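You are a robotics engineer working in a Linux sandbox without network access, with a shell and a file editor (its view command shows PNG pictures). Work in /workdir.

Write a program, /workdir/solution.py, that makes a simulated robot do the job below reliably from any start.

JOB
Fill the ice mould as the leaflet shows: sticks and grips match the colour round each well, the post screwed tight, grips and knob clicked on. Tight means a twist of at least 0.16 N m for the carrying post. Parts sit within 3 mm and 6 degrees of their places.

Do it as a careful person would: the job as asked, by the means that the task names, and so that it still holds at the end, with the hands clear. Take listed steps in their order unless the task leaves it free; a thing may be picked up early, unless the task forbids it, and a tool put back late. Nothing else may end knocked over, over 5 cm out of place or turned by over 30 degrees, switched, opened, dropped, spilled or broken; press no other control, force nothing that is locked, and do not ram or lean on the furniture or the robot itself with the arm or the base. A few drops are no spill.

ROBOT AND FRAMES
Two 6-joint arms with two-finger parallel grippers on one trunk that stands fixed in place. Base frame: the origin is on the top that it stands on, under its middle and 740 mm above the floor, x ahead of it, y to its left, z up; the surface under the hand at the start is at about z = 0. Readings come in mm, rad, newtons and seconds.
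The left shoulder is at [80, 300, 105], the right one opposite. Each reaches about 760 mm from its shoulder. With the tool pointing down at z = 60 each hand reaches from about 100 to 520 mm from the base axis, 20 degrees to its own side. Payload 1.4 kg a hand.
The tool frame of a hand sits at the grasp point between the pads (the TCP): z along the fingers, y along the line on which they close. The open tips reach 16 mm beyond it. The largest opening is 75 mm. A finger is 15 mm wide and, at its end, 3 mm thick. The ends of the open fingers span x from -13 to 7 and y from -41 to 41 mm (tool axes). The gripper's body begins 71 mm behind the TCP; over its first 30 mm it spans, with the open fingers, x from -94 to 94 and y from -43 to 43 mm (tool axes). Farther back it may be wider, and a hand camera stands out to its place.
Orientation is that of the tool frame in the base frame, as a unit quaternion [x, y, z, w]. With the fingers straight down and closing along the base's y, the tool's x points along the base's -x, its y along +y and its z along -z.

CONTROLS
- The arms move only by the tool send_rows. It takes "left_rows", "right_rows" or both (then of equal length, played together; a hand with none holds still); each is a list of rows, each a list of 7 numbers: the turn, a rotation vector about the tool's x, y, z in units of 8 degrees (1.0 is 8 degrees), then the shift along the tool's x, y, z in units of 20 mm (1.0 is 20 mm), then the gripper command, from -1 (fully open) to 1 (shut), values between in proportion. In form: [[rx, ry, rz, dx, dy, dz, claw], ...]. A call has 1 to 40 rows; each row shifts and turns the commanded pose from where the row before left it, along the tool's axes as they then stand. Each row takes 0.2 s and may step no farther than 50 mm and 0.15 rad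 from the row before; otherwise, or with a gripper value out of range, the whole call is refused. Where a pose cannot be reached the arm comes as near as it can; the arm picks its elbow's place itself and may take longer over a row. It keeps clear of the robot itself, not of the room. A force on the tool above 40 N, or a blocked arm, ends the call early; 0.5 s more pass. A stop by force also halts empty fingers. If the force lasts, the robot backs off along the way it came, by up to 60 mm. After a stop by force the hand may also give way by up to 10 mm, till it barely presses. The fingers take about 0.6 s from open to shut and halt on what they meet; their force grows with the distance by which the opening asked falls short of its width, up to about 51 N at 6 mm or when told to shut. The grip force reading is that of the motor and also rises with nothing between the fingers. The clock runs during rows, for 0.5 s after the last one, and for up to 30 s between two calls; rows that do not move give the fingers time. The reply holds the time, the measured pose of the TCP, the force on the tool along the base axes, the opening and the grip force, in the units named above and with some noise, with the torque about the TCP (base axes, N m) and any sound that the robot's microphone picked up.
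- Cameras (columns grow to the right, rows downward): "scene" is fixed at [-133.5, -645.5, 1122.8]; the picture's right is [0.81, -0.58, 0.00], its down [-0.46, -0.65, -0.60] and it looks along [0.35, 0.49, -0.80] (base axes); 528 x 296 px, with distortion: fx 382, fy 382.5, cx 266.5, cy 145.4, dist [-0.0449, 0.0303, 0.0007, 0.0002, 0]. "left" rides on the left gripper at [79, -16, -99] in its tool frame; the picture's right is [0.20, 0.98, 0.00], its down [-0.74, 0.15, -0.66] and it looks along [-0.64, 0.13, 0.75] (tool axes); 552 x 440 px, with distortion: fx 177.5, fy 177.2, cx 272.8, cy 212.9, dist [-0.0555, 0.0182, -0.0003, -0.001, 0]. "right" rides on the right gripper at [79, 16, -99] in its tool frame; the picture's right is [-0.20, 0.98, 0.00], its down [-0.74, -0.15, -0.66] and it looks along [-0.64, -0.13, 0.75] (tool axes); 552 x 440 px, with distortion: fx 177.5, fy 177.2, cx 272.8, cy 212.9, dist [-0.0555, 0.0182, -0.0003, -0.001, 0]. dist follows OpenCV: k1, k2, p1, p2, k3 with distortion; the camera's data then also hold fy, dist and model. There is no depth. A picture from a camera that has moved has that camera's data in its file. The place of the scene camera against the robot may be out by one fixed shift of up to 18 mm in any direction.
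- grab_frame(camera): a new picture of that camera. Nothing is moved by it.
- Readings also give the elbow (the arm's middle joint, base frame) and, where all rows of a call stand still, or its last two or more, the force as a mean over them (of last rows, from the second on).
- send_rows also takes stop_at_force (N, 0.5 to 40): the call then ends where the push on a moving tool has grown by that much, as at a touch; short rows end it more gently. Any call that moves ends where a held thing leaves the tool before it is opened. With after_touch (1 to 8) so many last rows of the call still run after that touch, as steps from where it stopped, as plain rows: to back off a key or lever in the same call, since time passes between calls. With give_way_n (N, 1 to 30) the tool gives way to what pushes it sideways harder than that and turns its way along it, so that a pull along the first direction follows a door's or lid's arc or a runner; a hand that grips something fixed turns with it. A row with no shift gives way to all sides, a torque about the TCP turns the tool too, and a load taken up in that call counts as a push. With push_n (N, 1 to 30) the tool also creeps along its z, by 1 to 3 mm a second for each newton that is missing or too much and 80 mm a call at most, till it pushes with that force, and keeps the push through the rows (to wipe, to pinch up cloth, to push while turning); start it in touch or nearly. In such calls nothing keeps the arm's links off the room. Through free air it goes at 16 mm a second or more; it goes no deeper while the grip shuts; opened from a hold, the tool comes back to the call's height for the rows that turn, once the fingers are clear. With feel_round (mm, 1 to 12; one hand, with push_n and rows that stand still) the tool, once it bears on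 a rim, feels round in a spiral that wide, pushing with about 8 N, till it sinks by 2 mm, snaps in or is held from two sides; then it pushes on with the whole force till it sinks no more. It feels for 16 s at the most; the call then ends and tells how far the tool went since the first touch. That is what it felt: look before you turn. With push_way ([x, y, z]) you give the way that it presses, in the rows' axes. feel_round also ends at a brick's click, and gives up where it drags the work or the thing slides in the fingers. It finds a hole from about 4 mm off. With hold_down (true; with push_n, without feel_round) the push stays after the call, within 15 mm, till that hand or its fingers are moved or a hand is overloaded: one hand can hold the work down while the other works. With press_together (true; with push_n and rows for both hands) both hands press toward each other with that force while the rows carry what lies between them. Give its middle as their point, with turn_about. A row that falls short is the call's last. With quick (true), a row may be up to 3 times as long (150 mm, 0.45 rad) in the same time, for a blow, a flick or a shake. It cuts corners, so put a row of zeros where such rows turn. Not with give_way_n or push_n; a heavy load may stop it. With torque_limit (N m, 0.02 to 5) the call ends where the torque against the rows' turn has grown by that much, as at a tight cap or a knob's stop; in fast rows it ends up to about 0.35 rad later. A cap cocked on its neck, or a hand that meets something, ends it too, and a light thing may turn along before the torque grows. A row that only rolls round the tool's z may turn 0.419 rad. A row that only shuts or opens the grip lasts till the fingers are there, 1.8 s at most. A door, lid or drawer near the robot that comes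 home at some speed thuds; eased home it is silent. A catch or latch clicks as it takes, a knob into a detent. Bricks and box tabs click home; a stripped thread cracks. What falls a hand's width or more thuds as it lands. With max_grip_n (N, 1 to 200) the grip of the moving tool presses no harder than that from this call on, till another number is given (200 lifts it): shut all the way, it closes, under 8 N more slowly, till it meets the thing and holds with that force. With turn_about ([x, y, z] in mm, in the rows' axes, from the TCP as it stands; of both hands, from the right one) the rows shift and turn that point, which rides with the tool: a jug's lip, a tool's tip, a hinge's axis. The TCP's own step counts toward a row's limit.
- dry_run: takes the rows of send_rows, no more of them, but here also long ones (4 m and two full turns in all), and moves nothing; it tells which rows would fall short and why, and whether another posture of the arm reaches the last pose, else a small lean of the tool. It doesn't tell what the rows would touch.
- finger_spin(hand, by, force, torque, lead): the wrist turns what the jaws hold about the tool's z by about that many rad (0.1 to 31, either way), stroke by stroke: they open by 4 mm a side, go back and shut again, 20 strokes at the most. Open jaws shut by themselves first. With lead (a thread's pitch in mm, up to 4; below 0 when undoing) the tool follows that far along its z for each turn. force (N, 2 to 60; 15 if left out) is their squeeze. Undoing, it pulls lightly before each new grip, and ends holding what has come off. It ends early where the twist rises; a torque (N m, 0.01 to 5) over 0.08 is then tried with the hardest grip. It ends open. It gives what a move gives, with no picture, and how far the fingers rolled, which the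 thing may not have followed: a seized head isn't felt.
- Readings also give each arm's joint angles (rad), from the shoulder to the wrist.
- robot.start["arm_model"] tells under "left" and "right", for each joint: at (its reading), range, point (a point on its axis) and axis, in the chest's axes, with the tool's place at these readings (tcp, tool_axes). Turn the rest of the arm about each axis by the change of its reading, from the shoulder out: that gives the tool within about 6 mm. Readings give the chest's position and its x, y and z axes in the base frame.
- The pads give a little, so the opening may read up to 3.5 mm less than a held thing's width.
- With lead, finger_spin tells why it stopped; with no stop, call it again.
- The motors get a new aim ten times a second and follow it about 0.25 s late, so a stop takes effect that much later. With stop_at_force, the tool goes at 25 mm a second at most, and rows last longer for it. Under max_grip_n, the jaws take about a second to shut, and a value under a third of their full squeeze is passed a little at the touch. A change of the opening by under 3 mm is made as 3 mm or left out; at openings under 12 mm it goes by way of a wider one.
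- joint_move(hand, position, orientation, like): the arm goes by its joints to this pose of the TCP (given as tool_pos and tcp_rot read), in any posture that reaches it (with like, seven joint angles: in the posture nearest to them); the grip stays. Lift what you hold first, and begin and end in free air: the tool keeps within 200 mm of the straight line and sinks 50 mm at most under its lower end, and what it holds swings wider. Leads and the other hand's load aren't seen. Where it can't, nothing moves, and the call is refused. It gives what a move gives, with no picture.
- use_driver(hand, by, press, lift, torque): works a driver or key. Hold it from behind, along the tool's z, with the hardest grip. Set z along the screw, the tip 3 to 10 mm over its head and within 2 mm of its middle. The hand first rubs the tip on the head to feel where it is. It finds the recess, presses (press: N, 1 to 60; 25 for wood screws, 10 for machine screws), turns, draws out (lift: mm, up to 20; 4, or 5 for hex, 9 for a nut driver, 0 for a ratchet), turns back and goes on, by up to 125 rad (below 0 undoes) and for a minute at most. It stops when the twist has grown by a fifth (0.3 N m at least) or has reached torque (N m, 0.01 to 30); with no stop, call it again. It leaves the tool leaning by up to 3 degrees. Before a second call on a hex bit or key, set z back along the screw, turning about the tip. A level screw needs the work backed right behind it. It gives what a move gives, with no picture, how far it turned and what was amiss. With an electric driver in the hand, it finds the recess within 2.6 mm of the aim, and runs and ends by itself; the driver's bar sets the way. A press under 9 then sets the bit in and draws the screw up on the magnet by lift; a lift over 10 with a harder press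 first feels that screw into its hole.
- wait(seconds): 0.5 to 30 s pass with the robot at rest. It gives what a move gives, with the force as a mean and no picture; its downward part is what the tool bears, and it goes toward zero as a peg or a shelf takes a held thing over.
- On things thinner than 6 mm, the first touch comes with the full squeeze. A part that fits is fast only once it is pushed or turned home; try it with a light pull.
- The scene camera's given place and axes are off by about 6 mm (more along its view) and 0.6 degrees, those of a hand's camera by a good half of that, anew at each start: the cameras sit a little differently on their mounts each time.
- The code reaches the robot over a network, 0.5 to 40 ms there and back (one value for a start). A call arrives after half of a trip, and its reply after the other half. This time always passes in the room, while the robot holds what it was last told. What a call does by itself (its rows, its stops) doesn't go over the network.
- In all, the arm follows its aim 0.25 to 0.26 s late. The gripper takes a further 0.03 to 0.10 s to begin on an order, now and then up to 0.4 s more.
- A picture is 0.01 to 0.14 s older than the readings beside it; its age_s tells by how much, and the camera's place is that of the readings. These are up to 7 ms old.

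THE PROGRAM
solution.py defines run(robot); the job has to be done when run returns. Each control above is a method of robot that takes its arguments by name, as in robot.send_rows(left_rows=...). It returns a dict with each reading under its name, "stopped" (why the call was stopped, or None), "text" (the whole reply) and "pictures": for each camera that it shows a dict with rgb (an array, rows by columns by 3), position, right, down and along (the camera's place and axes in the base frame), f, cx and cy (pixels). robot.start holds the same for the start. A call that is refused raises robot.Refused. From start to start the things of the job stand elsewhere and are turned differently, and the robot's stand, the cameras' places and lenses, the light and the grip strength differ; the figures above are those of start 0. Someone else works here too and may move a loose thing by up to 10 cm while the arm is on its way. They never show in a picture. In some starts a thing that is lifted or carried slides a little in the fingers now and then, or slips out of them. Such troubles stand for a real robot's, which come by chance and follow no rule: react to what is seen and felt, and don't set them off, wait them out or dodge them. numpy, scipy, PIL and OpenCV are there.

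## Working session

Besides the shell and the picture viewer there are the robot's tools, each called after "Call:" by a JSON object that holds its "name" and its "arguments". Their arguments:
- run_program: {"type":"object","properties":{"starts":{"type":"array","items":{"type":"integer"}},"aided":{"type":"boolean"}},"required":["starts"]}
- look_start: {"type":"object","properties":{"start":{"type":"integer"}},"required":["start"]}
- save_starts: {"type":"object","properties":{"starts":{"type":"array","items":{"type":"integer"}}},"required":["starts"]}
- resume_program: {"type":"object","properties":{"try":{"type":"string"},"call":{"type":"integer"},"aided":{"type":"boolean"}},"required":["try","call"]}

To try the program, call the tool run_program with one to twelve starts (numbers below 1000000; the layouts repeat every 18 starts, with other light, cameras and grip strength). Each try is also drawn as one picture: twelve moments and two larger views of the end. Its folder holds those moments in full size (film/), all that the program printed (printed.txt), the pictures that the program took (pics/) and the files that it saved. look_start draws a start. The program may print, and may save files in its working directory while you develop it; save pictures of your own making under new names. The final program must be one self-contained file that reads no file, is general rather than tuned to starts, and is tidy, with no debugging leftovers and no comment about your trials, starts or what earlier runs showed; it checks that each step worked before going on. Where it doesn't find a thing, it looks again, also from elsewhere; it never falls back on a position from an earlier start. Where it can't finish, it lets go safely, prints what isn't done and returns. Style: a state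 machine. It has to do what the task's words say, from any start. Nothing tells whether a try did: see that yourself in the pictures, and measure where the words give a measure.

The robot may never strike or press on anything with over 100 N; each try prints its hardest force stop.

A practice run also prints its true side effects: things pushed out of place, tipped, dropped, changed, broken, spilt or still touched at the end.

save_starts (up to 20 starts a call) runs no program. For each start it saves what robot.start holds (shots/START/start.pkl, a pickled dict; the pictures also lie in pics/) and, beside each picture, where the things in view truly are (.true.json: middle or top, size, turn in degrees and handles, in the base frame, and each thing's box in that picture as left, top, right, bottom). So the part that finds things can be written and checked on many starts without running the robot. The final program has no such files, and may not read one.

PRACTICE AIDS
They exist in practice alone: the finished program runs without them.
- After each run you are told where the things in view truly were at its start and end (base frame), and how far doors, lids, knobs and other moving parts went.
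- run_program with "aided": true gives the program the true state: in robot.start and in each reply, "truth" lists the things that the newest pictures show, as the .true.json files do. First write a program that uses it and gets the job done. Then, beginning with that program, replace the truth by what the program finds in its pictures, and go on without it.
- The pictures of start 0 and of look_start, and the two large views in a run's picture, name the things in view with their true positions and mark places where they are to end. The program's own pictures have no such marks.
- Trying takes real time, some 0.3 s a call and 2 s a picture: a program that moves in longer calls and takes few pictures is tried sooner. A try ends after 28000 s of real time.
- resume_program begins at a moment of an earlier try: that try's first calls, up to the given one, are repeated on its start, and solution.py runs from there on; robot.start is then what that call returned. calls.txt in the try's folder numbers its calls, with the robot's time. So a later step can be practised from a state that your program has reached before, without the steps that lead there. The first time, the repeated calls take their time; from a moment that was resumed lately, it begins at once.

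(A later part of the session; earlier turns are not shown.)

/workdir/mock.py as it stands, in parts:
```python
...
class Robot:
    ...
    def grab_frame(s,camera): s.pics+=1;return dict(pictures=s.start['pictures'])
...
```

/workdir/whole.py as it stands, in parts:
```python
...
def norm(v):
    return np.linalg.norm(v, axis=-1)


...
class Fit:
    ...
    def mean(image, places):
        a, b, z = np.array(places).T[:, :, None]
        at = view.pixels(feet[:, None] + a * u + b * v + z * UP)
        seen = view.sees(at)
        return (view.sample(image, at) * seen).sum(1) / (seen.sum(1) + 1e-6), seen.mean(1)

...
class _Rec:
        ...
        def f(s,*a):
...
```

Call:
{"name": "run_program", "arguments": {"starts": [201,202,203,204,205,206,207,208,209,210,211,212], "aided": false}}

```text
start 201: the program ran to its end; ended at 828 s after 652 calls; force stops 0; side effects: none; picture: runs/052_start201/film.png
truly, at the start (base frame, mm): freezer block middle [374.0, 10.0, 22.0], turned -96.0 degrees; mould tube middle [262.0, 335.0, 29.0], turned -90.0 degrees; cucumber stick middle [397.0, 185.0, 34.0], turned -90.0 degrees; mould tube middle [262.0, 260.0, 29.0], turned -90.0 degrees; carrot stick middle [397.0, 335.0, 34.0], turned -90.0 degrees; beetroot stick middle [457.0, 260.0, 34.0], turned -90.0 degrees; mould tube middle [322.0, 335.0, 29.0], turned -90.0 degrees; cucumber stick middle [457.0, 335.0, 34.0], turned -90.0 degrees; mould tube middle [322.0, 260.0, 29.0], turned -90.0 degrees; carrot stick middle [457.0, 185.0, 34.0], turned -90.0 degrees; mould tube middle [322.0, 185.0, 29.0], turned -90.0 degrees; beetroot stick middle [397.0, 260.0, 34.0], turned -90.0 degrees; carrying post middle [438.0, -240.0, 61.0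], turned -96.0 degrees; carrying knob middle [429.0, -335.0, 20.0], turned -96.0 degrees; green grip middle [314.0, -278.0, 29.0], turned -96.0 degrees; orange grip middle [247.0, -347.0, 29.0], turned -96.0 degrees
truly, at the end (base frame, mm): freezer block middle [374.0, 10.0, 22.0], turned -96.0 degrees; mould tube middle [426.0, -28.0, 35.0], turned -129.0 degrees; cucumber stick middle [368.0, -56.0, 44.0], turned -134.0 degrees; mould tube middle [368.0, -54.0, 35.0], turned -155.0 degrees; mould tube middle [433.0, 37.0, 35.0], turned -53.0 degrees; beetroot stick middle [317.0, -18.0, 44.0], turned -137.0 degrees; mould tube middle [316.0, -16.0, 35.0], turned -78.0 degrees; cucumber stick middle [381.0, 73.0, 44.0], turned -132.0 degrees; mould tube middle [381.0, 74.0, 35.0], turned -172.0 degrees; carrot stick middle [323.0, 46.0, 44.0], turned -118.0 degrees; mould tube middle [322.0, 47.0, 35.0], turned -103.0 degrees; beetroot stick middle [433.0, 37.0, 44.0], turned -138.0 degrees; carrying post middle [374.0, 10.0, 85.0], turned -53.0 degrees; carrying knob middle [374.0, 10.0, 144.0], turned -45.0 degrees; green grip middle [368.0, -54.0, 76.0], turned -61.0 degrees; orange grip middle [426.0, -28.0, 76.0], turned -24.0 degrees
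The mould is filled.

start 202: the program ran to its end; ended at 781 s after 627 calls; force stops 0; side effects: none; picture: runs/052_start202/film.png
truly, at the start (base frame, mm): freezer block middle [371.0, -97.0, 22.0], turned -92.0 degrees; mould tube middle [266.0, 254.0, 29.0], turned -95.0 degrees; cucumber stick middle [389.0, 94.0, 34.0], turned -95.0 degrees; mould tube middle [261.0, 179.0, 29.0], turned -95.0 degrees; carrot stick middle [401.0, 243.0, 34.0], turned -95.0 degrees; mould tube middle [255.0, 104.0, 29.0], turned -95.0 degrees; beetroot stick middle [455.0, 164.0, 34.0], turned -95.0 degrees; mould tube middle [326.0, 249.0, 29.0], turned -95.0 degrees; cucumber stick middle [461.0, 239.0, 34.0], turned -95.0 degrees; mould tube middle [320.0, 174.0, 29.0], turned -95.0 degrees; carrot stick middle [449.0, 89.0, 34.0], turned -95.0 degrees; mould tube middle [314.0, 100.0, 29.0], turned -95.0 degrees; beetroot stick middle [395.0, 169.0, 34.0], turned -95.0 degrees; carrying post middle [439.0, -337.0, 61.0], turned -92.0 degrees; carrying knob middle [435.0, -432.0, 20.0], turned -92.0 degrees; green grip middle [317.0, -382.0, 29.0], turned -92.0 degrees
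truly, at the end (base frame, mm): freezer block middle [371.0, -97.0, 22.0], turned -92.0 degrees; mould tube middle [369.0, -160.0, 35.0], turned -114.0 degrees; cucumber stick middle [368.0, -162.0, 44.0], turned -77.0 degrees; mould tube middle [428.0, -66.0, 35.0], turned 174.0 degrees; mould tube middle [425.0, -131.0, 35.0], turned -168.0 degrees; beetroot stick middle [314.0, -127.0, 44.0], turned -135.0 degrees; mould tube middle [314.0, -126.0, 35.0], turned -85.0 degrees; cucumber stick middle [374.0, -34.0, 44.0], turned -133.0 degrees; mould tube middle [373.0, -32.0, 35.0], turned -157.0 degrees; carrot stick middle [319.0, -64.0, 44.0], turned -114.0 degrees; mould tube middle [317.0, -62.0, 35.0], turned -81.0 degrees; beetroot stick middle [427.0, -67.0, 44.0], turned -125.0 degrees; carrying post middle [371.0, -97.0, 85.0], turned -61.0 degrees; carrying knob middle [371.0, -97.0, 144.0], turned -38.0 degrees; green grip middle [369.0, -160.0, 76.0], turned -48.0 degrees; orange grip middle [425.0, -131.0, 76.0], turned -12.0 degrees
The mould is filled.

start 203: the program ran to its end; ended at 847 s after 655 calls; force stops 0; side effects: none; picture: runs/052_start203/film.png
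truly, at the start (base frame, mm): freezer block middle [373.0, -7.0, 22.0], turned -98.0 degrees; mould tube middle [259.0, 368.0, 29.0], turned -94.0 degrees; cucumber stick middle [383.0, 208.0, 34.0], turned -94.0 degrees; mould tube middle [254.0, 293.0, 29.0], turned -94.0 degrees; carrot stick middle [394.0, 358.0, 34.0], turned -94.0 degrees; mould tube middle [248.0, 219.0, 29.0], turned -94.0 degrees; beetroot stick middle [448.0, 279.0, 34.0], turned -94.0 degrees; mould tube middle [319.0, 364.0, 29.0], turned -94.0 degrees; cucumber stick middle [454.0, 353.0, 34.0], turned -94.0 degrees; mould tube middle [314.0, 289.0, 29.0], turned -94.0 degrees; carrot stick middle [443.0, 204.0, 34.0], turned -94.0 degrees; mould tube middle [308.0, 214.0, 29.0], turned -94.0 degrees; beetroot stick middle [388.0, 283.0, 34.0], turned -94.0 degrees; carrying post middle [423.0, -226.0, 61.0], turned -91.0 degrees; carrying knob middle [420.0, -321.0, 20.0], turned -91.0 degrees; green grip middle [301.0, -273.0, 29.0], turned -91.0 degrees
truly, at the end (base frame, mm): freezer block middle [373.0, -7.0, 22.0], turned -98.0 degrees; mould tube middle [432.0, 17.0, 35.0], turned 136.0 degrees; cucumber stick middle [364.0, -71.0, 44.0], turned -91.0 degrees; mould tube middle [363.0, -71.0, 35.0], turned -91.0 degrees; mould tube middle [423.0, -47.0, 35.0], turned -70.0 degrees; beetroot stick middle [313.0, -30.0, 44.0], turned -141.0 degrees; mould tube middle [323.0, 33.0, 35.0], turned -151.0 degrees; cucumber stick middle [383.0, 56.0, 44.0], turned -132.0 degrees; mould tube middle [313.0, -31.0, 35.0], turned -82.0 degrees; carrot stick middle [323.0, 33.0, 44.0], turned -124.0 degrees; mould tube middle [382.0, 56.0, 35.0], turned -163.0 degrees; beetroot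 stick middle [434.0, 17.0, 44.0], turned -147.0 degrees; carrying post middle [373.0, -7.0, 85.0], turned -54.0 degrees; carrying knob middle [373.0, -7.0, 144.0], turned -45.0 degrees; green grip middle [363.0, -71.0, 76.0], turned -61.0 degrees; orange grip middle [423.0, -47.0, 76.0], turned -24.0 degrees
The mould is filled.

start 204: the program ran to its end; ended at 847 s after 673 calls; force stops 0; side effects: none; picture: runs/052_start204/film.png
truly, at the start (base frame, mm): freezer block middle [352.0, 12.0, 22.0], turned -87.0 degrees; mould tube middle [262.0, 335.0, 29.0], turned -90.0 degrees; cucumber stick middle [397.0, 185.0, 34.0], turned -90.0 degrees; mould tube middle [262.0, 260.0, 29.0], turned -90.0 degrees; carrot stick middle [397.0, 335.0, 34.0], turned -90.0 degrees; mould tube middle [262.0, 185.0, 29.0], turned -90.0 degrees; beetroot stick middle [457.0, 260.0, 34.0], turned -90.0 degrees; mould tube middle [322.0, 335.0, 29.0], turned -90.0 degrees; cucumber stick middle [457.0, 335.0, 34.0], turned -90.0 degrees; mould tube middle [322.0, 260.0, 29.0], turned -90.0 degrees; carrot stick middle [457.0, 185.0, 34.0], turned -90.0 degrees; mould tube middle [322.0, 185.0, 29.0], turned -90.0 degrees; beetroot stick middle [397.0, 260.0, 34.0], turned -90.0 degrees; carrying post middle [419.0, -197.0, 61.0], turned -83.0 degrees; carrying knob middle [431.0, -291.0, 20.0], turned -83.0 degrees; green grip middle [306.0, -262.0, 29.0], turned -83.0 degrees
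truly, at the end (base frame, mm): freezer block middle [352.0, 12.0, 22.0], turned -87.0 degrees; mould tube middle [409.0, -16.0, 35.0], turned -115.0 degrees; cucumber stick middle [354.0, -52.0, 44.0], turned -136.0 degrees; mould tube middle [355.0, -52.0, 35.0], turned -136.0 degrees; carrot stick middle [410.0, -17.0, 44.0], turned -111.0 degrees; mould tube middle [406.0, 47.0, 35.0], turned -51.0 degrees; beetroot stick middle [299.0, -23.0, 44.0], turned -137.0 degrees; mould tube middle [299.0, -22.0, 35.0], turned -72.0 degrees; cucumber stick middle [350.0, 76.0, 44.0], turned -132.0 degrees; mould tube middle [349.0, 76.0, 35.0], turned -164.0 degrees; carrot stick middle [295.0, 41.0, 44.0], turned -125.0 degrees; mould tube middle [295.0, 42.0, 35.0], turned -102.0 degrees; beetroot stick middle [407.0, 47.0, 44.0], turned -133.0 degrees; carrying post middle [352.0, 12.0, 85.0], turned -44.0 degrees; carrying knob middle [352.0, 12.0, 144.0], turned -37.0 degrees; green grip middle [355.0, -52.0, 76.0], turned -51.0 degrees
The mould is filled.

start 205: the program ran to its end; ended at 897 s after 730 calls; force stops 0; side effects: none; picture: runs/052_start205/film.png
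truly, at the start (base frame, mm): freezer block middle [356.0, -84.0, 22.0], turned -86.0 degrees; mould tube middle [264.0, 246.0, 29.0], turned -93.0 degrees; cucumber stick middle [391.0, 90.0, 34.0], turned -93.0 degrees; mould tube middle [260.0, 171.0, 29.0], turned -93.0 degrees; carrot stick middle [398.0, 239.0, 34.0], turned -93.0 degrees; mould tube middle [256.0, 96.0, 29.0], turned -93.0 degrees; beetroot stick middle [455.0, 162.0, 34.0], turned -93.0 degrees; mould tube middle [323.0, 243.0, 29.0], turned -93.0 degrees; cucumber stick middle [458.0, 237.0, 34.0], turned -93.0 degrees; mould tube middle [320.0, 168.0, 29.0], turned -93.0 degrees; carrot stick middle [451.0, 87.0, 34.0], turned -93.0 degrees; mould tube middle [316.0, 93.0, 29.0], turned -93.0 degrees; beetroot stick middle [395.0, 165.0, 34.0], turned -93.0 degrees; carrying post middle [443.0, -292.0, 61.0], turned -93.0 degrees; carrying knob middle [438.0, -387.0, 20.0], turned -93.0 degrees; green grip middle [320.0, -336.0, 29.0], turned -93.0 degrees
truly, at the end (base frame, mm): freezer block middle [356.0, -84.0, 22.0], turned -86.0 degrees; mould tube middle [360.0, -148.0, 35.0], turned -94.0 degrees; cucumber stick middle [361.0, -148.0, 44.0], turned -69.0 degrees; mould tube middle [409.0, -47.0, 35.0], turned -172.0 degrees; carrot stick middle [414.0, -111.0, 44.0], turned -177.0 degrees; mould tube middle [413.0, -111.0, 35.0], turned -151.0 degrees; beetroot stick middle [303.0, -121.0, 44.0], turned -134.0 degrees; mould tube middle [303.0, -120.0, 35.0], turned -81.0 degrees; cucumber stick middle [352.0, -21.0, 44.0], turned -132.0 degrees; mould tube middle [351.0, -20.0, 35.0], turned -151.0 degrees; carrot stick middle [300.0, -58.0, 44.0], turned -119.0 degrees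; mould tube middle [299.0, -56.0, 35.0], turned -82.0 degrees; beetroot stick middle [410.0, -48.0, 44.0], turned -122.0 degrees; carrying post middle [356.0, -84.0, 85.0], turned -60.0 degrees; carrying knob middle [356.0, -84.0, 144.0], turned -43.0 degrees; green grip middle [360.0, -148.0, 76.0], turned -58.0 degrees
The mould is filled.

start 206: the program ran to its end; ended at 872 s after 699 calls; force stops 0; side effects: none; picture: runs/052_start206/film.png
truly, at the start (base frame, mm): freezer block middle [393.0, -128.0, 22.0], turned -89.0 degrees; mould tube middle [262.0, 185.0, 29.0], turned -90.0 degrees; cucumber stick middle [397.0, 35.0, 34.0], turned -90.0 degrees; mould tube middle [262.0, 110.0, 29.0], turned -90.0 degrees; carrot stick middle [397.0, 185.0, 34.0], turned -90.0 degrees; mould tube middle [262.0, 35.0, 29.0], turned -90.0 degrees; beetroot stick middle [457.0, 110.0, 34.0], turned -90.0 degrees; mould tube middle [322.0, 185.0, 29.0], turned -90.0 degrees; cucumber stick middle [457.0, 185.0, 34.0], turned -90.0 degrees; mould tube middle [322.0, 110.0, 29.0], turned -90.0 degrees; carrot stick middle [457.0, 35.0, 34.0], turned -90.0 degrees; mould tube middle [322.0, 35.0, 29.0], turned -90.0 degrees; beetroot stick middle [397.0, 110.0, 34.0], turned -90.0 degrees; carrying post middle [442.0, -358.0, 61.0], turned -86.0 degrees; carrying knob middle [448.0, -453.0, 20.0], turned -86.0 degrees; green grip middle [325.0, -416.0, 29.0], turned -86.0 degrees
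truly, at the end (base frame, mm): freezer block middle [393.0, -128.0, 22.0], turned -89.0 degrees; mould tube middle [448.0, -94.0, 35.0], turned -172.0 degrees; cucumber stick middle [392.0, -64.0, 44.0], turned -108.0 degrees; mould tube middle [338.0, -161.0, 35.0], turned -59.0 degrees; carrot stick middle [337.0, -98.0, 44.0], turned -127.0 degrees; mould tube middle [449.0, -159.0, 35.0], turned -148.0 degrees; beetroot stick middle [339.0, -162.0, 44.0], turned -122.0 degrees; mould tube middle [391.0, -63.0, 35.0], turned -174.0 degrees; cucumber stick middle [393.0, -193.0, 44.0], turned -118.0 degrees; mould tube middle [337.0, -97.0, 35.0], turned -89.0 degrees; carrot stick middle [451.0, -157.0, 44.0], turned -76.0 degrees; mould tube middle [394.0, -192.0, 35.0], turned -52.0 degrees; beetroot stick middle [449.0, -94.0, 44.0], turned -115.0 degrees; carrying post middle [393.0, -128.0, 85.0], turned -39.0 degrees; carrying knob middle [393.0, -128.0, 144.0], turned -37.0 degrees; green grip middle [394.0, -192.0, 76.0], turned -43.0 degrees
CENTRE: the fingers missed the green stick
The mould is filled.

start 207: the program ran to its end; ended at 847 s after 707 calls; force stops 0; side effects: none; picture: runs/052_start207/film.png
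truly, at the start (base frame, mm): freezer block middle [305.0, -55.0, 22.0], turned -90.0 degrees; mould tube middle [209.0, 288.0, 29.0], turned -94.0 degrees; cucumber stick middle [334.0, 130.0, 34.0], turned -94.0 degrees; mould tube middle [204.0, 213.0, 29.0], turned -94.0 degrees; carrot stick middle [344.0, 279.0, 34.0], turned -94.0 degrees; mould tube middle [200.0, 138.0, 29.0], turned -94.0 degrees; beetroot stick middle [399.0, 201.0, 34.0], turned -94.0 degrees; mould tube middle [269.0, 284.0, 29.0], turned -94.0 degrees; cucumber stick middle [404.0, 276.0, 34.0], turned -94.0 degrees; mould tube middle [264.0, 209.0, 29.0], turned -94.0 degrees; carrot stick middle [394.0, 126.0, 34.0], turned -94.0 degrees; mould tube middle [260.0, 135.0, 29.0], turned -94.0 degrees; beetroot stick middle [339.0, 205.0, 34.0], turned -94.0 degrees; carrying post middle [402.0, -268.0, 61.0], turned -88.0 degrees; carrying knob middle [404.0, -363.0, 20.0], turned -88.0 degrees; green grip middle [283.0, -321.0, 29.0], turned -88.0 degrees
truly, at the end (base frame, mm): freezer block middle [305.0, -55.0, 22.0], turned -90.0 degrees; mould tube middle [360.0, -88.0, 35.0], turned -138.0 degrees; cucumber stick middle [305.0, -120.0, 44.0], turned -133.0 degrees; mould tube middle [304.0, -119.0, 35.0], turned -148.0 degrees; carrot stick middle [361.0, -87.0, 44.0], turned -139.0 degrees; mould tube middle [248.0, -87.0, 35.0], turned -43.0 degrees; beetroot stick middle [248.0, -87.0, 44.0], turned -143.0 degrees; mould tube middle [360.0, -23.0, 35.0], turned -86.0 degrees; cucumber stick middle [306.0, 9.0, 44.0], turned -135.0 degrees; mould tube middle [305.0, 9.0, 35.0], turned -174.0 degrees; carrot stick middle [250.0, -23.0, 44.0], turned -124.0 degrees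; mould tube middle [250.0, -23.0, 35.0], turned -79.0 degrees; beetroot stick middle [361.0, -23.0, 44.0], turned -129.0 degrees; carrying post middle [305.0, -55.0, 85.0], turned -37.0 degrees; carrying knob middle [305.0, -55.0, 144.0], turned -33.0 degrees; green grip middle [304.0, -119.0, 76.0], turned -46.0 degrees
The mould is filled.

start 208: the program ran to its end; ended at 800 s after 666 calls; force stops 0; side effects: none; picture: runs/052_start208/film.png
truly, at the start (base frame, mm): freezer block middle [301.0, 11.0, 22.0], turned -97.0 degrees; mould tube middle [212.0, 335.0, 29.0], turned -90.0 degrees; cucumber stick middle [347.0, 185.0, 34.0], turned -90.0 degrees; mould tube middle [212.0, 260.0, 29.0], turned -90.0 degrees; carrot stick middle [347.0, 335.0, 34.0], turned -90.0 degrees; mould tube middle [212.0, 185.0, 29.0], turned -90.0 degrees; beetroot stick middle [407.0, 260.0, 34.0], turned -90.0 degrees; mould tube middle [272.0, 335.0, 29.0], turned -90.0 degrees; cucumber stick middle [407.0, 335.0, 34.0], turned -90.0 degrees; mould tube middle [272.0, 260.0, 29.0], turned -90.0 degrees; carrot stick middle [407.0, 185.0, 34.0], turned -90.0 degrees; mould tube middle [272.0, 185.0, 29.0], turned -90.0 degrees; beetroot stick middle [347.0, 260.0, 34.0], turned -90.0 degrees; carrying post middle [389.0, -223.0, 61.0], turned -83.0 degrees; carrying knob middle [400.0, -318.0, 20.0], turned -83.0 degrees; green grip middle [276.0, -287.0, 29.0], turned -83.0 degrees
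truly, at the end (base frame, mm): freezer block middle [301.0, 11.0, 22.0], turned -97.0 degrees; mould tube middle [352.0, -28.0, 35.0], turned -152.0 degrees; cucumber stick middle [294.0, -53.0, 44.0], turned -144.0 degrees; mould tube middle [294.0, -53.0, 35.0], turned -173.0 degrees; carrot stick middle [353.0, -28.0, 44.0], turned -159.0 degrees; mould tube middle [360.0, 36.0, 35.0], turned -27.0 degrees; beetroot stick middle [241.0, -15.0, 44.0], turned -143.0 degrees; mould tube middle [242.0, -14.0, 35.0], turned -93.0 degrees; cucumber stick middle [311.0, 75.0, 44.0], turned -139.0 degrees; mould tube middle [310.0, 75.0, 35.0], turned 178.0 degrees; carrot stick middle [251.0, 50.0, 44.0], turned -131.0 degrees; mould tube middle [250.0, 50.0, 35.0], turned -100.0 degrees; beetroot stick middle [361.0, 36.0, 44.0], turned -137.0 degrees; carrying post middle [301.0, 11.0, 85.0], turned -57.0 degrees; carrying knob middle [301.0, 11.0, 144.0], turned -26.0 degrees; green grip middle [294.0, -53.0, 76.0], turned -25.0 degrees
The mould is filled.

start 209: the program ran to its end; ended at 833 s after 658 calls; force stops 0; side effects: none; picture: runs/052_start209/film.png
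truly, at the start (base frame, mm): freezer block middle [313.0, -59.0, 22.0], turned -84.0 degrees; mould tube middle [212.0, 285.0, 29.0], turned -90.0 degrees; cucumber stick middle [347.0, 135.0, 34.0], turned -90.0 degrees; mould tube middle [212.0, 210.0, 29.0], turned -90.0 degrees; carrot stick middle [347.0, 285.0, 34.0], turned -90.0 degrees; mould tube middle [212.0, 135.0, 29.0], turned -90.0 degrees; beetroot stick middle [407.0, 210.0, 34.0], turned -90.0 degrees; mould tube middle [272.0, 285.0, 29.0], turned -90.0 degrees; cucumber stick middle [407.0, 285.0, 34.0], turned -90.0 degrees; mould tube middle [272.0, 210.0, 29.0], turned -90.0 degrees; carrot stick middle [407.0, 135.0, 34.0], turned -90.0 degrees; mould tube middle [272.0, 135.0, 29.0], turned -90.0 degrees; beetroot stick middle [347.0, 210.0, 34.0], turned -90.0 degrees; carrying post middle [391.0, -266.0, 61.0], turned -89.0 degrees; carrying knob middle [393.0, -361.0, 20.0], turned -89.0 degrees; green grip middle [272.0, -318.0, 29.0], turned -89.0 degrees
truly, at the end (base frame, mm): freezer block middle [313.0, -59.0, 22.0], turned -84.0 degrees; mould tube middle [320.0, -123.0, 35.0], turned -179.0 degrees; cucumber stick middle [321.0, -124.0, 44.0], turned -125.0 degrees; mould tube middle [371.0, -85.0, 35.0], turned -123.0 degrees; carrot stick middle [372.0, -85.0, 44.0], turned -131.0 degrees; mould tube middle [365.0, -21.0, 35.0], turned -157.0 degrees; beetroot stick middle [366.0, -22.0, 44.0], turned -123.0 degrees; mould tube middle [261.0, -97.0, 35.0], turned -95.0 degrees; cucumber stick middle [306.0, 3.0, 44.0], turned -138.0 degrees; mould tube middle [254.0, -33.0, 35.0], turned -93.0 degrees; carrot stick middle [255.0, -34.0, 44.0], turned -131.0 degrees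; mould tube middle [306.0, 4.0, 35.0], turned -129.0 degrees; beetroot stick middle [261.0, -98.0, 44.0], turned -135.0 degrees; carrying post middle [313.0, -59.0, 85.0], turned -42.0 degrees; carrying knob middle [313.0, -59.0, 144.0], turned -34.0 degrees; green grip middle [320.0, -123.0, 76.0], turned -34.0 degrees
The mould is filled.

start 210: the program ran to its end; ended at 827 s after 665 calls; force stops 0; side effects: none; picture: runs/052_start210/film.png
truly, at the start (base frame, mm): freezer block middle [293.0, 8.0, 22.0], turned -86.0 degrees; mould tube middle [214.0, 358.0, 29.0], turned -93.0 degrees; cucumber stick middle [342.0, 201.0, 34.0], turned -93.0 degrees; mould tube middle [211.0, 283.0, 29.0], turned -93.0 degrees; carrot stick middle [349.0, 351.0, 34.0], turned -93.0 degrees; mould tube middle [207.0, 208.0, 29.0], turned -93.0 degrees; beetroot stick middle [405.0, 273.0, 34.0], turned -93.0 degrees; mould tube middle [274.0, 355.0, 29.0], turned -93.0 degrees; cucumber stick middle [409.0, 348.0, 34.0], turned -93.0 degrees; mould tube middle [271.0, 280.0, 29.0], turned -93.0 degrees; carrot stick middle [402.0, 199.0, 34.0], turned -93.0 degrees; mould tube middle [267.0, 205.0, 29.0], turned -93.0 degrees; beetroot stick middle [346.0, 276.0, 34.0], turned -93.0 degrees; carrying post middle [403.0, -225.0, 61.0], turned -90.0 degrees; carrying knob middle [403.0, -320.0, 20.0], turned -90.0 degrees; green grip middle [283.0, -275.0, 29.0], turned -90.0 degrees
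truly, at the end (base frame, mm): freezer block middle [293.0, 8.0, 22.0], turned -86.0 degrees; mould tube middle [297.0, -55.0, 35.0], turned 155.0 degrees; cucumber stick middle [297.0, -56.0, 44.0], turned -137.0 degrees; mould tube middle [350.0, -19.0, 35.0], turned -130.0 degrees; carrot stick middle [351.0, -19.0, 44.0], turned -156.0 degrees; mould tube middle [346.0, 45.0, 35.0], turned 146.0 degrees; beetroot stick middle [239.0, -30.0, 44.0], turned -150.0 degrees; mould tube middle [289.0, 73.0, 35.0], turned 149.0 degrees; cucumber stick middle [288.0, 72.0, 44.0], turned -147.0 degrees; mould tube middle [239.0, -28.0, 35.0], turned -87.0 degrees; carrot stick middle [236.0, 36.0, 44.0], turned -132.0 degrees; mould tube middle [235.0, 37.0, 35.0], turned -112.0 degrees; beetroot stick middle [346.0, 44.0, 44.0], turned -137.0 degrees; carrying post middle [293.0, 8.0, 85.0], turned -52.0 degrees; carrying knob middle [293.0, 8.0, 144.0], turned -33.0 degrees; green grip middle [297.0, -55.0, 76.0], turned -44.0 degrees
The mould is filled.

start 211: the program ran to its end; ended at 855 s after 697 calls; force stops 0; side effects: none; picture: runs/052_start211/film.png
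truly, at the start (base frame, mm): freezer block middle [295.0, -44.0, 22.0], turned -95.0 degrees; mould tube middle [212.0, 285.0, 29.0], turned -90.0 degrees; cucumber stick middle [347.0, 135.0, 34.0], turned -90.0 degrees; carrot stick middle [347.0, 285.0, 34.0], turned -90.0 degrees; mould tube middle [212.0, 135.0, 29.0], turned -90.0 degrees; beetroot stick middle [407.0, 210.0, 34.0], turned -90.0 degrees; mould tube middle [272.0, 285.0, 29.0], turned -90.0 degrees; cucumber stick middle [407.0, 285.0, 34.0], turned -90.0 degrees; mould tube middle [272.0, 210.0, 29.0], turned -90.0 degrees; carrot stick middle [407.0, 135.0, 34.0], turned -90.0 degrees; beetroot stick middle [347.0, 210.0, 34.0], turned -90.0 degrees; carrying post middle [400.0, -259.0, 61.0], turned -95.0 degrees; carrying knob middle [391.0, -354.0, 20.0], turned -95.0 degrees; green grip middle [276.0, -297.0, 29.0], turned -95.0 degrees; orange grip middle [209.0, -366.0, 29.0], turned -95.0 degrees; purple grip middle [224.0, -217.0, 29.0], turned -95.0 degrees
truly, at the end (base frame, mm): freezer block middle [295.0, -44.0, 22.0], turned -96.0 degrees; mould tube middle [348.0, -81.0, 35.0], turned -173.0 degrees; cucumber stick middle [290.0, -107.0, 44.0], turned -133.0 degrees; mould tube middle [289.0, -107.0, 35.0], turned -165.0 degrees; carrot stick middle [349.0, -83.0, 44.0], turned -145.0 degrees; mould tube middle [353.0, -17.0, 35.0], turned -44.0 degrees; beetroot stick middle [237.0, -71.0, 44.0], turned -139.0 degrees; mould tube middle [302.0, 20.0, 35.0], turned 152.0 degrees; cucumber stick middle [303.0, 20.0, 44.0], turned -136.0 degrees; mould tube middle [237.0, -70.0, 35.0], turned -62.0 degrees; carrot stick middle [244.0, -8.0, 44.0], turned -130.0 degrees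; mould tube middle [243.0, -7.0, 35.0], turned -104.0 degrees; beetroot stick middle [353.0, -17.0, 44.0], turned -133.0 degrees; carrying post middle [295.0, -44.0, 85.0], turned -60.0 degrees; green grip middle [289.0, -107.0, 76.0], turned -49.0 degrees; orange grip middle [348.0, -81.0, 76.0], turned -7.0 degrees
PICK: the tube isn't where it was
The mould is filled.

start 212: the program ran to its end; ended at 888 s after 723 calls; force stops 0; side effects: none; picture: runs/052_start212/film.png
truly, at the start (base frame, mm): freezer block middle [369.0, -148.0, 22.0], turned -91.0 degrees; mould tube middle [262.0, 185.0, 29.0], turned -90.0 degrees; cucumber stick middle [397.0, 35.0, 34.0], turned -90.0 degrees; carrot stick middle [397.0, 185.0, 34.0], turned -90.0 degrees; mould tube middle [262.0, 35.0, 29.0], turned -90.0 degrees; beetroot stick middle [457.0, 110.0, 34.0], turned -90.0 degrees; mould tube middle [322.0, 185.0, 29.0], turned -90.0 degrees; cucumber stick middle [457.0, 185.0, 34.0], turned -90.0 degrees; mould tube middle [322.0, 110.0, 29.0], turned -90.0 degrees; carrot stick middle [457.0, 35.0, 34.0], turned -90.0 degrees; beetroot stick middle [397.0, 110.0, 34.0], turned -90.0 degrees; carrying post middle [429.0, -398.0, 61.0], turned -97.0 degrees; carrying knob middle [417.0, -492.0, 20.0], turned -97.0 degrees; green grip middle [303.0, -433.0, 29.0], turned -97.0 degrees; orange grip middle [235.0, -500.0, 29.0], turned -97.0 degrees; purple grip middle [253.0, -351.0, 29.0], turned -97.0 degrees
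truly, at the end (base frame, mm): freezer block middle [369.0, -148.0, 22.0], turned -91.0 degrees; mould tube middle [424.0, -117.0, 35.0], turned -144.0 degrees; cucumber stick middle [367.0, -210.0, 44.0], turned -118.0 degrees; mould tube middle [312.0, -179.0, 35.0], turned -66.0 degrees; carrot stick middle [315.0, -117.0, 44.0], turned -131.0 degrees; mould tube middle [423.0, -182.0, 35.0], turned 171.0 degrees; beetroot stick middle [312.0, -179.0, 44.0], turned -133.0 degrees; mould tube middle [370.0, -84.0, 35.0], turned -149.0 degrees; cucumber stick middle [370.0, -84.0, 44.0], turned -124.0 degrees; mould tube middle [314.0, -116.0, 35.0], turned -96.0 degrees; carrot stick middle [424.0, -181.0, 44.0], turned -67.0 degrees; mould tube middle [367.0, -212.0, 35.0], turned -59.0 degrees; beetroot stick middle [424.0, -117.0, 44.0], turned -104.0 degrees; carrying post middle [369.0, -148.0, 85.0], turned -62.0 degrees; carrying knob middle [369.0, -148.0, 144.0], turned -44.0 degrees; green grip middle [367.0, -212.0, 76.0], turned -54.0 degrees
CENTRE: the fingers missed the purple stick
The mould is filled.
```

```bash
cd /workdir && cat ends.py; cat q_041.py | head -40; ls runs/052_start211 runs/052_start211/film; python3 ends.py 052
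```

```text
import sys,glob,numpy as np,cv2
from PIL import Image
run=sys.argv[1];ims=[]
for d in sorted(glob.glob('runs/%s_start*'%run),key=lambda d:int(d.split('start')[1])):
    f=sorted(glob.glob(d+'/pics/*.png'),key=lambda f:int(f.split('/')[-1].split('_')[0]))[-1]
    im=np.array(Image.open(f).convert('RGB'))[::-1,::-1][130:400,120:440].copy()
    cv2.putText(im,d.split('start')[1],(5,20),0,0.6,(255,0,0),2);ims.append(im)
while len(ims)%4: ims.append(ims[0]*0)
Image.fromarray(np.vstack([np.hstack(ims[k:k+4]) for k in range(0,len(ims),4)])).save('view/a.png')
import numpy as np
D={
135:((305,-55,-90),[(360,-88),(304,-119),(249,-87),(360,-24),(305,9),(249,-22)],[(305,-120),(360,-86),(249,-87),(306,9),(249,-24),(361,-24)]),
136:((301,11,-97),[(353,-28),(293,-53),(360,35),(242,-14),(309,74),(250,49)],[(293,-54),(353,-29),(243,-14),(310,74),(251,48),(360,35)]),
137:((313,-59,-84),[(320,-123),(371,-85),(364,-21),(261,-97),(254,-34),(306,4)],[(319,-125),(373,-87),(363,-22),(305,5),(255,-35),(261,-97)]),
138:((293,8,-86),[(297,-55),(350,-20),(345,44),(288,72),(240,-27),(235,36)],[(299,-56),(351,-21),(241,-28),(287,72),(235,36),(345,44)]),
139:((371,-37,-94),[(366,-101),(428,-9),(424,-73),(313,-66),(374,26),(317,-2)],[(367,-101),(313,-66),(374,27),(318,-3),(428,-9)]),
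140:((369,-148,-91),[(425,-117),(312,-179),(423,-181),(370,-84),(314,-116),(367,-212)],[(368,-212),(313,-116),(312,-179),(369,-84),(423,-181),(426,-118)]),
141:((313,45,-83),[(363,83),(371,20),(320,-18),(253,69),(261,6),(304,108)],[(321,-18),(372,21),(263,4),(304,107),(253,68),(363,82)]),
142:((384,1,-102),[(371,-62),(432,-42),(445,21),(336,43),(397,63),(323,-19)],[(371,-63),(323,-19),(397,63),(338,43),(445,21)]),
143:((344,3,-82),[(395,42),(403,-21),(353,-60),(285,27),(294,-36),(335,67)],[(354,-61),(404,-21),(294,-37),(336,67),(286,27),(396,42)]),
144:((353,-12,-84),[(411,-38),(360,-76),(405,26),(302,-50),(346,52),(294,14)],[(359,-76),(411,-38),(302,-50),(347,51),(295,13),(406,27)]),
145:((288,-51,-96),[(346,-24),(339,-88),(229,-77),(294,13),(281,-114),(235,-13)],[(281,-114),(230,-78),(295,13),(235,-14),(346,-24)]),
146:((255,-143,-86),[(202,-179),(198,-116),(260,-207),(308,-107),(250,-80),(313,-171)],[(251,-80),(314,-171),(307,-109),(260,-209),(197,-119),(202,-181)]),
}
def fit(b,U):
    U=np.array(U,float);c=U.mean(0);a=np.arctan2(*(U-c).T[::-1]);t0=np.radians(b[2]+120)
    k=np.round((a-t0)/(np.pi/3));t=np.clip((a-k*np.pi/3).mean(),t0-.0087,t0+.0087);c=np.clip(c,np.array(b[:2])-.5,np.array(b[:2])+.5)
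    A=t+np.arange(6)*np.pi/3;return c+64*np.c_[np.cos(A),np.sin(A)]
for s,(b,U,S) in D.items():
    W=fit(b,U);f=lambda P:np.array([np.linalg.norm(W-p,axis=1).min() for p in P]).round(1)
    print(s,'tubes',f(U),'sticks',f(S))
runs/052_start211:
calls.txt
film
film.png
pics
printed.txt
solution.py

runs/052_start211/film:
00_0s.png
01_41s.png
02_66s.png
03_102s.png
04_146s.png
05_194s.png
06_286s.png
07_355s.png
08_493s.png
09_676s.png
10_751s.png
11_855s.png
```

View /workdir/view/a.png

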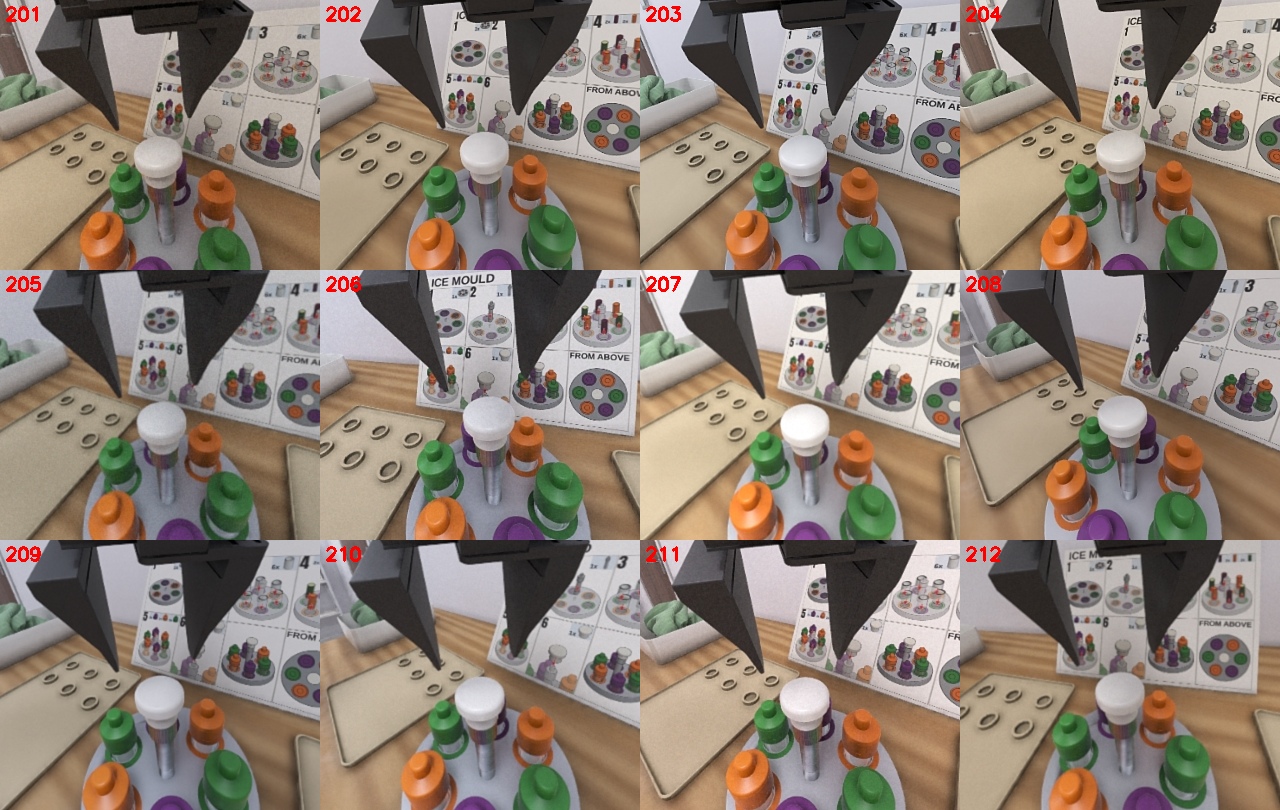

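```bash
cd /workdir && cat > q_052.py <<'E'
import numpy as np
D={
201:((374,10,-96),[(426,-28),(368,-54),(433,37),(316,-16),(381,74),(322,47)],[(368,-56),(317,-18),(381,73),(323,46),(433,37)]),
202:((371,-97,-92),[(369,-160),(428,-66),(425,-131),(314,-126),(373,-32),(317,-62)],[(368,-162),(314,-127),(374,-34),(319,-64),(427,-67)]),
203:((373,-7,-98),[(432,17),(363,-71),(423,-47),(323,33),(313,-31),(382,56)],[(364,-71),(313,-30),(383,56),(323,33),(434,17)]),
204:((352,12,-87),[(409,-16),(355,-52),(406,47),(299,-22),(349,76),(295,42)],[(354,-52),(410,-17),(299,-23),(350,76),(295,41),(407,47)]),
205:((356,-84,-86),[(360,-148),(409,-47),(413,-111),(303,-120),(351,-20),(299,-56)],[(361,-148),(414,-111),(303,-121),(352,-21),(300,-58),(410,-48)]),
206:((393,-128,-89),[(448,-94),(338,-161),(449,-159),(391,-63),(337,-97),(394,-192)],[(392,-64),(337,-98),(339,-162),(393,-193),(451,-157),(449,-94)]),
207:((305,-55,-90),[(360,-88),(304,-119),(248,-87),(360,-23),(305,9),(250,-23)],[(305,-120),(361,-87),(248,-87),(306,9),(250,-23),(361,-23)]),
208:((301,11,-97),[(352,-28),(294,-53),(360,36),(242,-14),(310,75),(250,50)],[(294,-53),(353,-28),(241,-15),(311,75),(251,50),(361,36)]),
209:((313,-59,-84),[(320,-123),(371,-85),(365,-21),(261,-97),(254,-33),(306,4)],[(321,-124),(372,-85),(366,-22),(306,3),(255,-34),(261,-98)]),
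210:((293,8,-86),[(297,-55),(350,-19),(346,45),(289,73),(239,-28),(235,37)],[(297,-56),(351,-19),(239,-30),(288,72),(236,36),(346,44)]),
211:((295,-44,-96),[(348,-81),(289,-107),(353,-17),(302,20),(237,-70),(243,-7)],[(290,-107),(349,-83),(237,-71),(303,20),(244,-8),(353,-17)]),
212:((369,-148,-91),[(424,-117),(312,-179),(423,-182),(370,-84),(314,-116),(367,-212)],[(367,-210),(315,-117),(312,-179),(370,-84),(424,-181),(424,-117)]),
}
def fit(b,U):
    U=np.array(U,float);c=U.mean(0);a=np.arctan2(*(U-c).T[::-1]);t0=np.radians(b[2]+120)
    k=np.round((a-t0)/(np.pi/3));t=np.clip((a-k*np.pi/3).mean(),t0-.0087,t0+.0087);c=np.clip(c,np.array(b[:2])-.5,np.array(b[:2])+.5)
    A=t+np.arange(6)*np.pi/3;return c+64*np.c_[np.cos(A),np.sin(A)]
for s,(b,U,S) in D.items():
    W=fit(b,U);f=lambda P:np.array([np.linalg.norm(W-p,axis=1).min() for p in P]).round(1)
    print(s,'tubes',f(U),'sticks',f(S))
E
python3 q_052.py; for d in runs/052_*; do echo $d $(tr '\n' '|' < $d/printed.txt); done; head -5 runs/052_start211/calls.txt | cut -c1-200; grep -c -i click runs/052_*/calls.txt
```

```text
201 tubes [0.7 0.3 0.8 0.3 0.4 0.5] sticks [2.3 2.  0.7 1.5 0.8]
202 tubes [0.6 0.8 0.4 0.5 0.7 0.4] sticks [1.6 0.8 1.6 2.7 0.7]
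203 tubes [0.6 0.6 0.2 0.6 0.3 0.1] sticks [0.9 0.7 1.  0.6 1.9]
204 tubes [0.7 0.7 0.2 0.6 0.4 0.4] sticks [1.5 0.9 1.  1.1 0.7 1.1]
205 tubes [0.8 0.7 0.7 0.3 0.2 0.8] sticks [0.6 0.7 1.3 1.5 2.8 1.3]
206 tubes [0.7 0.2 0.5 0.8 0.3 0.4] sticks [0.6 1.2 1.4 1.8 2.5 1.5]
207 tubes [0.5 0.2 0.9 0.6 0.2 0.7] sticks [1.3 1.4 0.9 1.  0.7 1. ]
208 tubes [0.4 0.8 0.4 0.4 0.8 0.5] sticks [0.8 0.8 1.8 1.7 0.7 0.7]
209 tubes [0.4 0.4 0.6 0.2 0.4 0.5] sticks [1.8 0.6 1.6 1.5 1.  1.1]
210 tubes [0.4 0.6 0.8 1.  0.9 0.4] sticks [0.7 1.  2.8 0.4 1.  0.4]
211 tubes [0.6 0.4 0.6 0.5 0.2 0.6] sticks [0.9 2.7 0.8 1.5 1.7 0.6]
212 tubes [0.8 0.5 0.6 0.4 0.8 0.4] sticks [2.3 2.2 0.5 0.4 0.9 0.8]
runs/052_start201 The mould is filled.|
runs/052_start202 The mould is filled.|
runs/052_start203 The mould is filled.|
runs/052_start204 The mould is filled.|
runs/052_start205 The mould is filled.|
runs/052_start206 CENTRE: the fingers missed the green stick|The mould is filled.|
runs/052_start207 The mould is filled.|
runs/052_start208 The mould is filled.|
runs/052_start209 The mould is filled.|
runs/052_start210 The mould is filled.|
runs/052_start211 PICK: the tube isn't where it was|The mould is filled.|
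runs/052_start212 CENTRE: the fingers missed the purple stick|The mould is filled.|
1 2.8 s send_rows
2 6.9 s send_rows
3 7.6 s joint_move
4 10.5 s send_rows
5 10.6 s grab_frame
runs/052_start201/calls.txt:0
runs/052_start202/calls.txt:0
runs/052_start203/calls.txt:0
runs/052_start204/calls.txt:0
runs/052_start205/calls.txt:0
runs/052_start206/calls.txt:0
runs/052_start207/calls.txt:0
runs/052_start208/calls.txt:0
runs/052_start209/calls.txt:0
runs/052_start210/calls.txt:0
runs/052_start211/calls.txt:0
runs/052_start212/calls.txt:0
```

```bash
cd /workdir && cp solution.py sol_final_c.py && md5sum solution.py runs/052_start211/solution.py && cat judge.py && tail -qn1 runs/052_*/calls.txt && grep -n "truth" src/z_dev.py | head
```

```text
451da93ebc213e2b9988712ad3112f15  solution.py
451da93ebc213e2b9988712ad3112f15  runs/052_start211/solution.py
"""judge.py RUNPREFIX: end state of aided dev runs by the newest truth of each thing"""
from off import *
import os
Z={'tube':35,'stick':44,'grip':76,'post':85,'knob':144}
for d in sorted(glob.glob('runs/%s*'%sys.argv[1])):
    R=Run(os.path.basename(d));T=[c[2]['truth'] for c in R.calls.values() if c[2].get('truth')]
    bl=[t for x in T for t in x if 'block' in t['name']][-1];c=np.array(bl['centre'][:2])
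    wells=[c+64*level(np.radians(bl['yaw']+120+60*k))[:2] for k in range(6)];bad=[];worst=0
    for kind in Z:
        for w in (wells if kind in('tube','stick','grip') else [c]):
            seen=[t for x in T for t in x if kind in t['name'] and norm(np.array(t['centre'][:2])-w)<25 and t['centre'][2]<Z[kind]+15]
            if not seen: bad+=['no '+kind]*(kind!='grip');continue
            t=seen[-1];e=norm(np.r_[np.array(t['centre'][:2])-w,t['centre'][2]-Z[kind]]);worst=max(worst,e)
            if e>2.7 or t['tilt']>3 or abs(t['centre'][2]-Z[kind])>1: bad.append('%s %.1f z%+d tilt %d'%(t['name'],e,t['centre'][2]-Z[kind],t['tilt']))
    snaps=sum('snap' in str(c[2].get('heard')) for c in R.calls.values());other=[c[2]['heard'] for c in R.calls.values() if c[2].get('heard') and 'snap' not in str(c[2]['heard'])]
    print(os.path.basename(d),'snaps',snaps,'worst %.1f'%worst,bad[:5],other)
652 828.3 s send_rows
627 781.2 s send_rows
655 847.1 s send_rows
673 847.0 s send_rows
730 896.7 s send_rows
699 871.5 s send_rows
707 847.3 s send_rows
666 799.7 s send_rows
658 832.9 s send_rows
665 826.7 s send_rows
697 855.2 s send_rows
723 888.4 s send_rows
22:        s._r=robot;s.start=robot.start;s.Refused=robot.Refused;s.f=open('rec.pkl','wb');s.n=0;s.dt=[];_pickle.dump(('start',{},robot.start),s.f);s.truth=robot.start.get('truth');s.t=0;s.last=None
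28:            if r.get('truth'): s.truth=r['truth']
35:    T=job.robot.truth or [];b=[t for t in T if 'block' in t['name']]
```

```bash
cd /workdir && cat > probe.py <<'E'
"""Measuring probe: moves nothing; prints the true offsets of the parts at the moment it is started."""
import numpy as np
def run(robot):
    seen = {}
    for cam in ("scene", "left", "right"):
        for t in robot.grab_frame(camera=cam).get("truth") or []:
            seen[t["name"], tuple(np.round(t["centre"]))] = t
    T = list(seen.values())
    b = [t for t in T if "block" in t["name"]][0]
    print({k: v for k, v in b.items() if k in ("centre", "yaw", "tilt")})
    a = np.radians(b["yaw"] + 120 + 60 * np.arange(6))
    W = np.array(b["centre"][:2]) + np.r_[64 * np.c_[np.cos(a), np.sin(a)], [[0, 0]]]
    for kind in ("tube", "stick", "grip", "post", "knob"):
        out = []
        for t in T:
            if kind in t["name"]:
                d = np.linalg.norm(W - t["centre"][:2], axis=1)
                out.append((d.argmin(), "%d:%s %.1f z%g t%g" % (d.argmin(), t["name"][:3], d.min(), t["centre"][2], t["tilt"])))
        print(kind, " | ".join(s for _, s in sorted(out)))
E
cp probe.py solution.py
```

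```text
(no output)
```

Call:
{"name": "resume_program", "arguments": {"try": "052_start205", "call": 730, "aided": true}}

```text
start 205: the program ran to its end; ended at 897 s after 3 calls; force stops 0; side effects: none; picture: runs/053_start205/film.png
truly, at the start (base frame, mm): freezer block middle [356.0, -84.0, 22.0], turned -86.0 degrees; mould tube middle [264.0, 246.0, 29.0], turned -93.0 degrees; cucumber stick middle [391.0, 90.0, 34.0], turned -93.0 degrees; mould tube middle [260.0, 171.0, 29.0], turned -93.0 degrees; carrot stick middle [398.0, 239.0, 34.0], turned -93.0 degrees; mould tube middle [256.0, 96.0, 29.0], turned -93.0 degrees; beetroot stick middle [455.0, 162.0, 34.0], turned -93.0 degrees; mould tube middle [323.0, 243.0, 29.0], turned -93.0 degrees; cucumber stick middle [458.0, 237.0, 34.0], turned -93.0 degrees; mould tube middle [320.0, 168.0, 29.0], turned -93.0 degrees; carrot stick middle [451.0, 87.0, 34.0], turned -93.0 degrees; mould tube middle [316.0, 93.0, 29.0], turned -93.0 degrees; beetroot stick middle [395.0, 165.0, 34.0], turned -93.0 degrees; carrying post middle [443.0, -292.0, 61.0], turned -93.0 degrees; carrying knob middle [438.0, -387.0, 20.0], turned -93.0 degrees; green grip middle [320.0, -336.0, 29.0], turned -93.0 degrees
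truly, at the end (base frame, mm): freezer block middle [356.0, -84.0, 22.0], turned -86.0 degrees; carrying post middle [356.0, -84.0, 85.0], turned -60.0 degrees; carrying knob middle [356.0, -84.0, 144.0], turned -43.0 degrees; green grip middle [360.0, -148.0, 76.0], turned -58.0 degrees; orange grip middle [413.0, -111.0, 76.0], turned -55.0 degrees; purple grip middle [409.0, -47.0, 76.0], turned -69.0 degrees; green grip middle [351.0, -20.0, 76.0], turned -7.0 degrees; orange grip middle [299.0, -56.0, 76.0], turned -56.0 degrees; purple grip middle [303.0, -120.0, 76.0], turned -32.0 degrees; beige grip tray middle [365.0, -338.0, 9.0], turned -93.0 degrees; green t-shirt middle [454.0, 512.0, 48.0], its own corners (two of the hem, then the upper outer ends) [[463.0, 418.0, 8.0], [435.0, 522.0, 6.0], [584.0, 432.0, 16.0], [395.0, 443.0, 5.0]], the middle of its top edge [487.0, 623.0, 8.0], 12% lying open; towel middle [372.0, -688.0, 21.0], its own corners [[283.0, -657.0, 3.0], [406.0, -732.0, 3.0], [516.0, -708.0, 3.0], [290.0, -620.0, 3.0]], 26% lying open; washing tub middle [477.0, 520.0, 43.0], turned 0.0 degrees; beige tube tray middle [365.0, 166.0, 6.0], turned -93.0 degrees
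{'centre': [356.0, -84.0, 22.0], 'yaw': -86.0, 'tilt': 0}
tube 1:bei 186.6 z6 t0 | 1:mou 0.6 z35 t0 | 2:mou 0.5 z35 t0 | 3:mou 0.2 z35 t0
stick 0:bee 1.0 z44 t0 | 1:cuc 1.0 z44 t0 | 2:car 2.6 z44 t0 | 3:bee 1.2 z44 t0 | 4:cuc 0.6 z44 t0 | 5:car 1.2 z44 t0
grip 0:pur 1.2 z76 t0 | 1:gre 0.6 z76 t0 | 2:ora 0.5 z76 t0 | 3:pur 0.2 z76 t0 | 4:bei 190.2 z9 t0 | 4:gre 0.5 z76 t0 | 5:ora 1.2 z76 t0
post 6:car 0.0 z85 t0
knob 6:car 0.0 z144 t0
```

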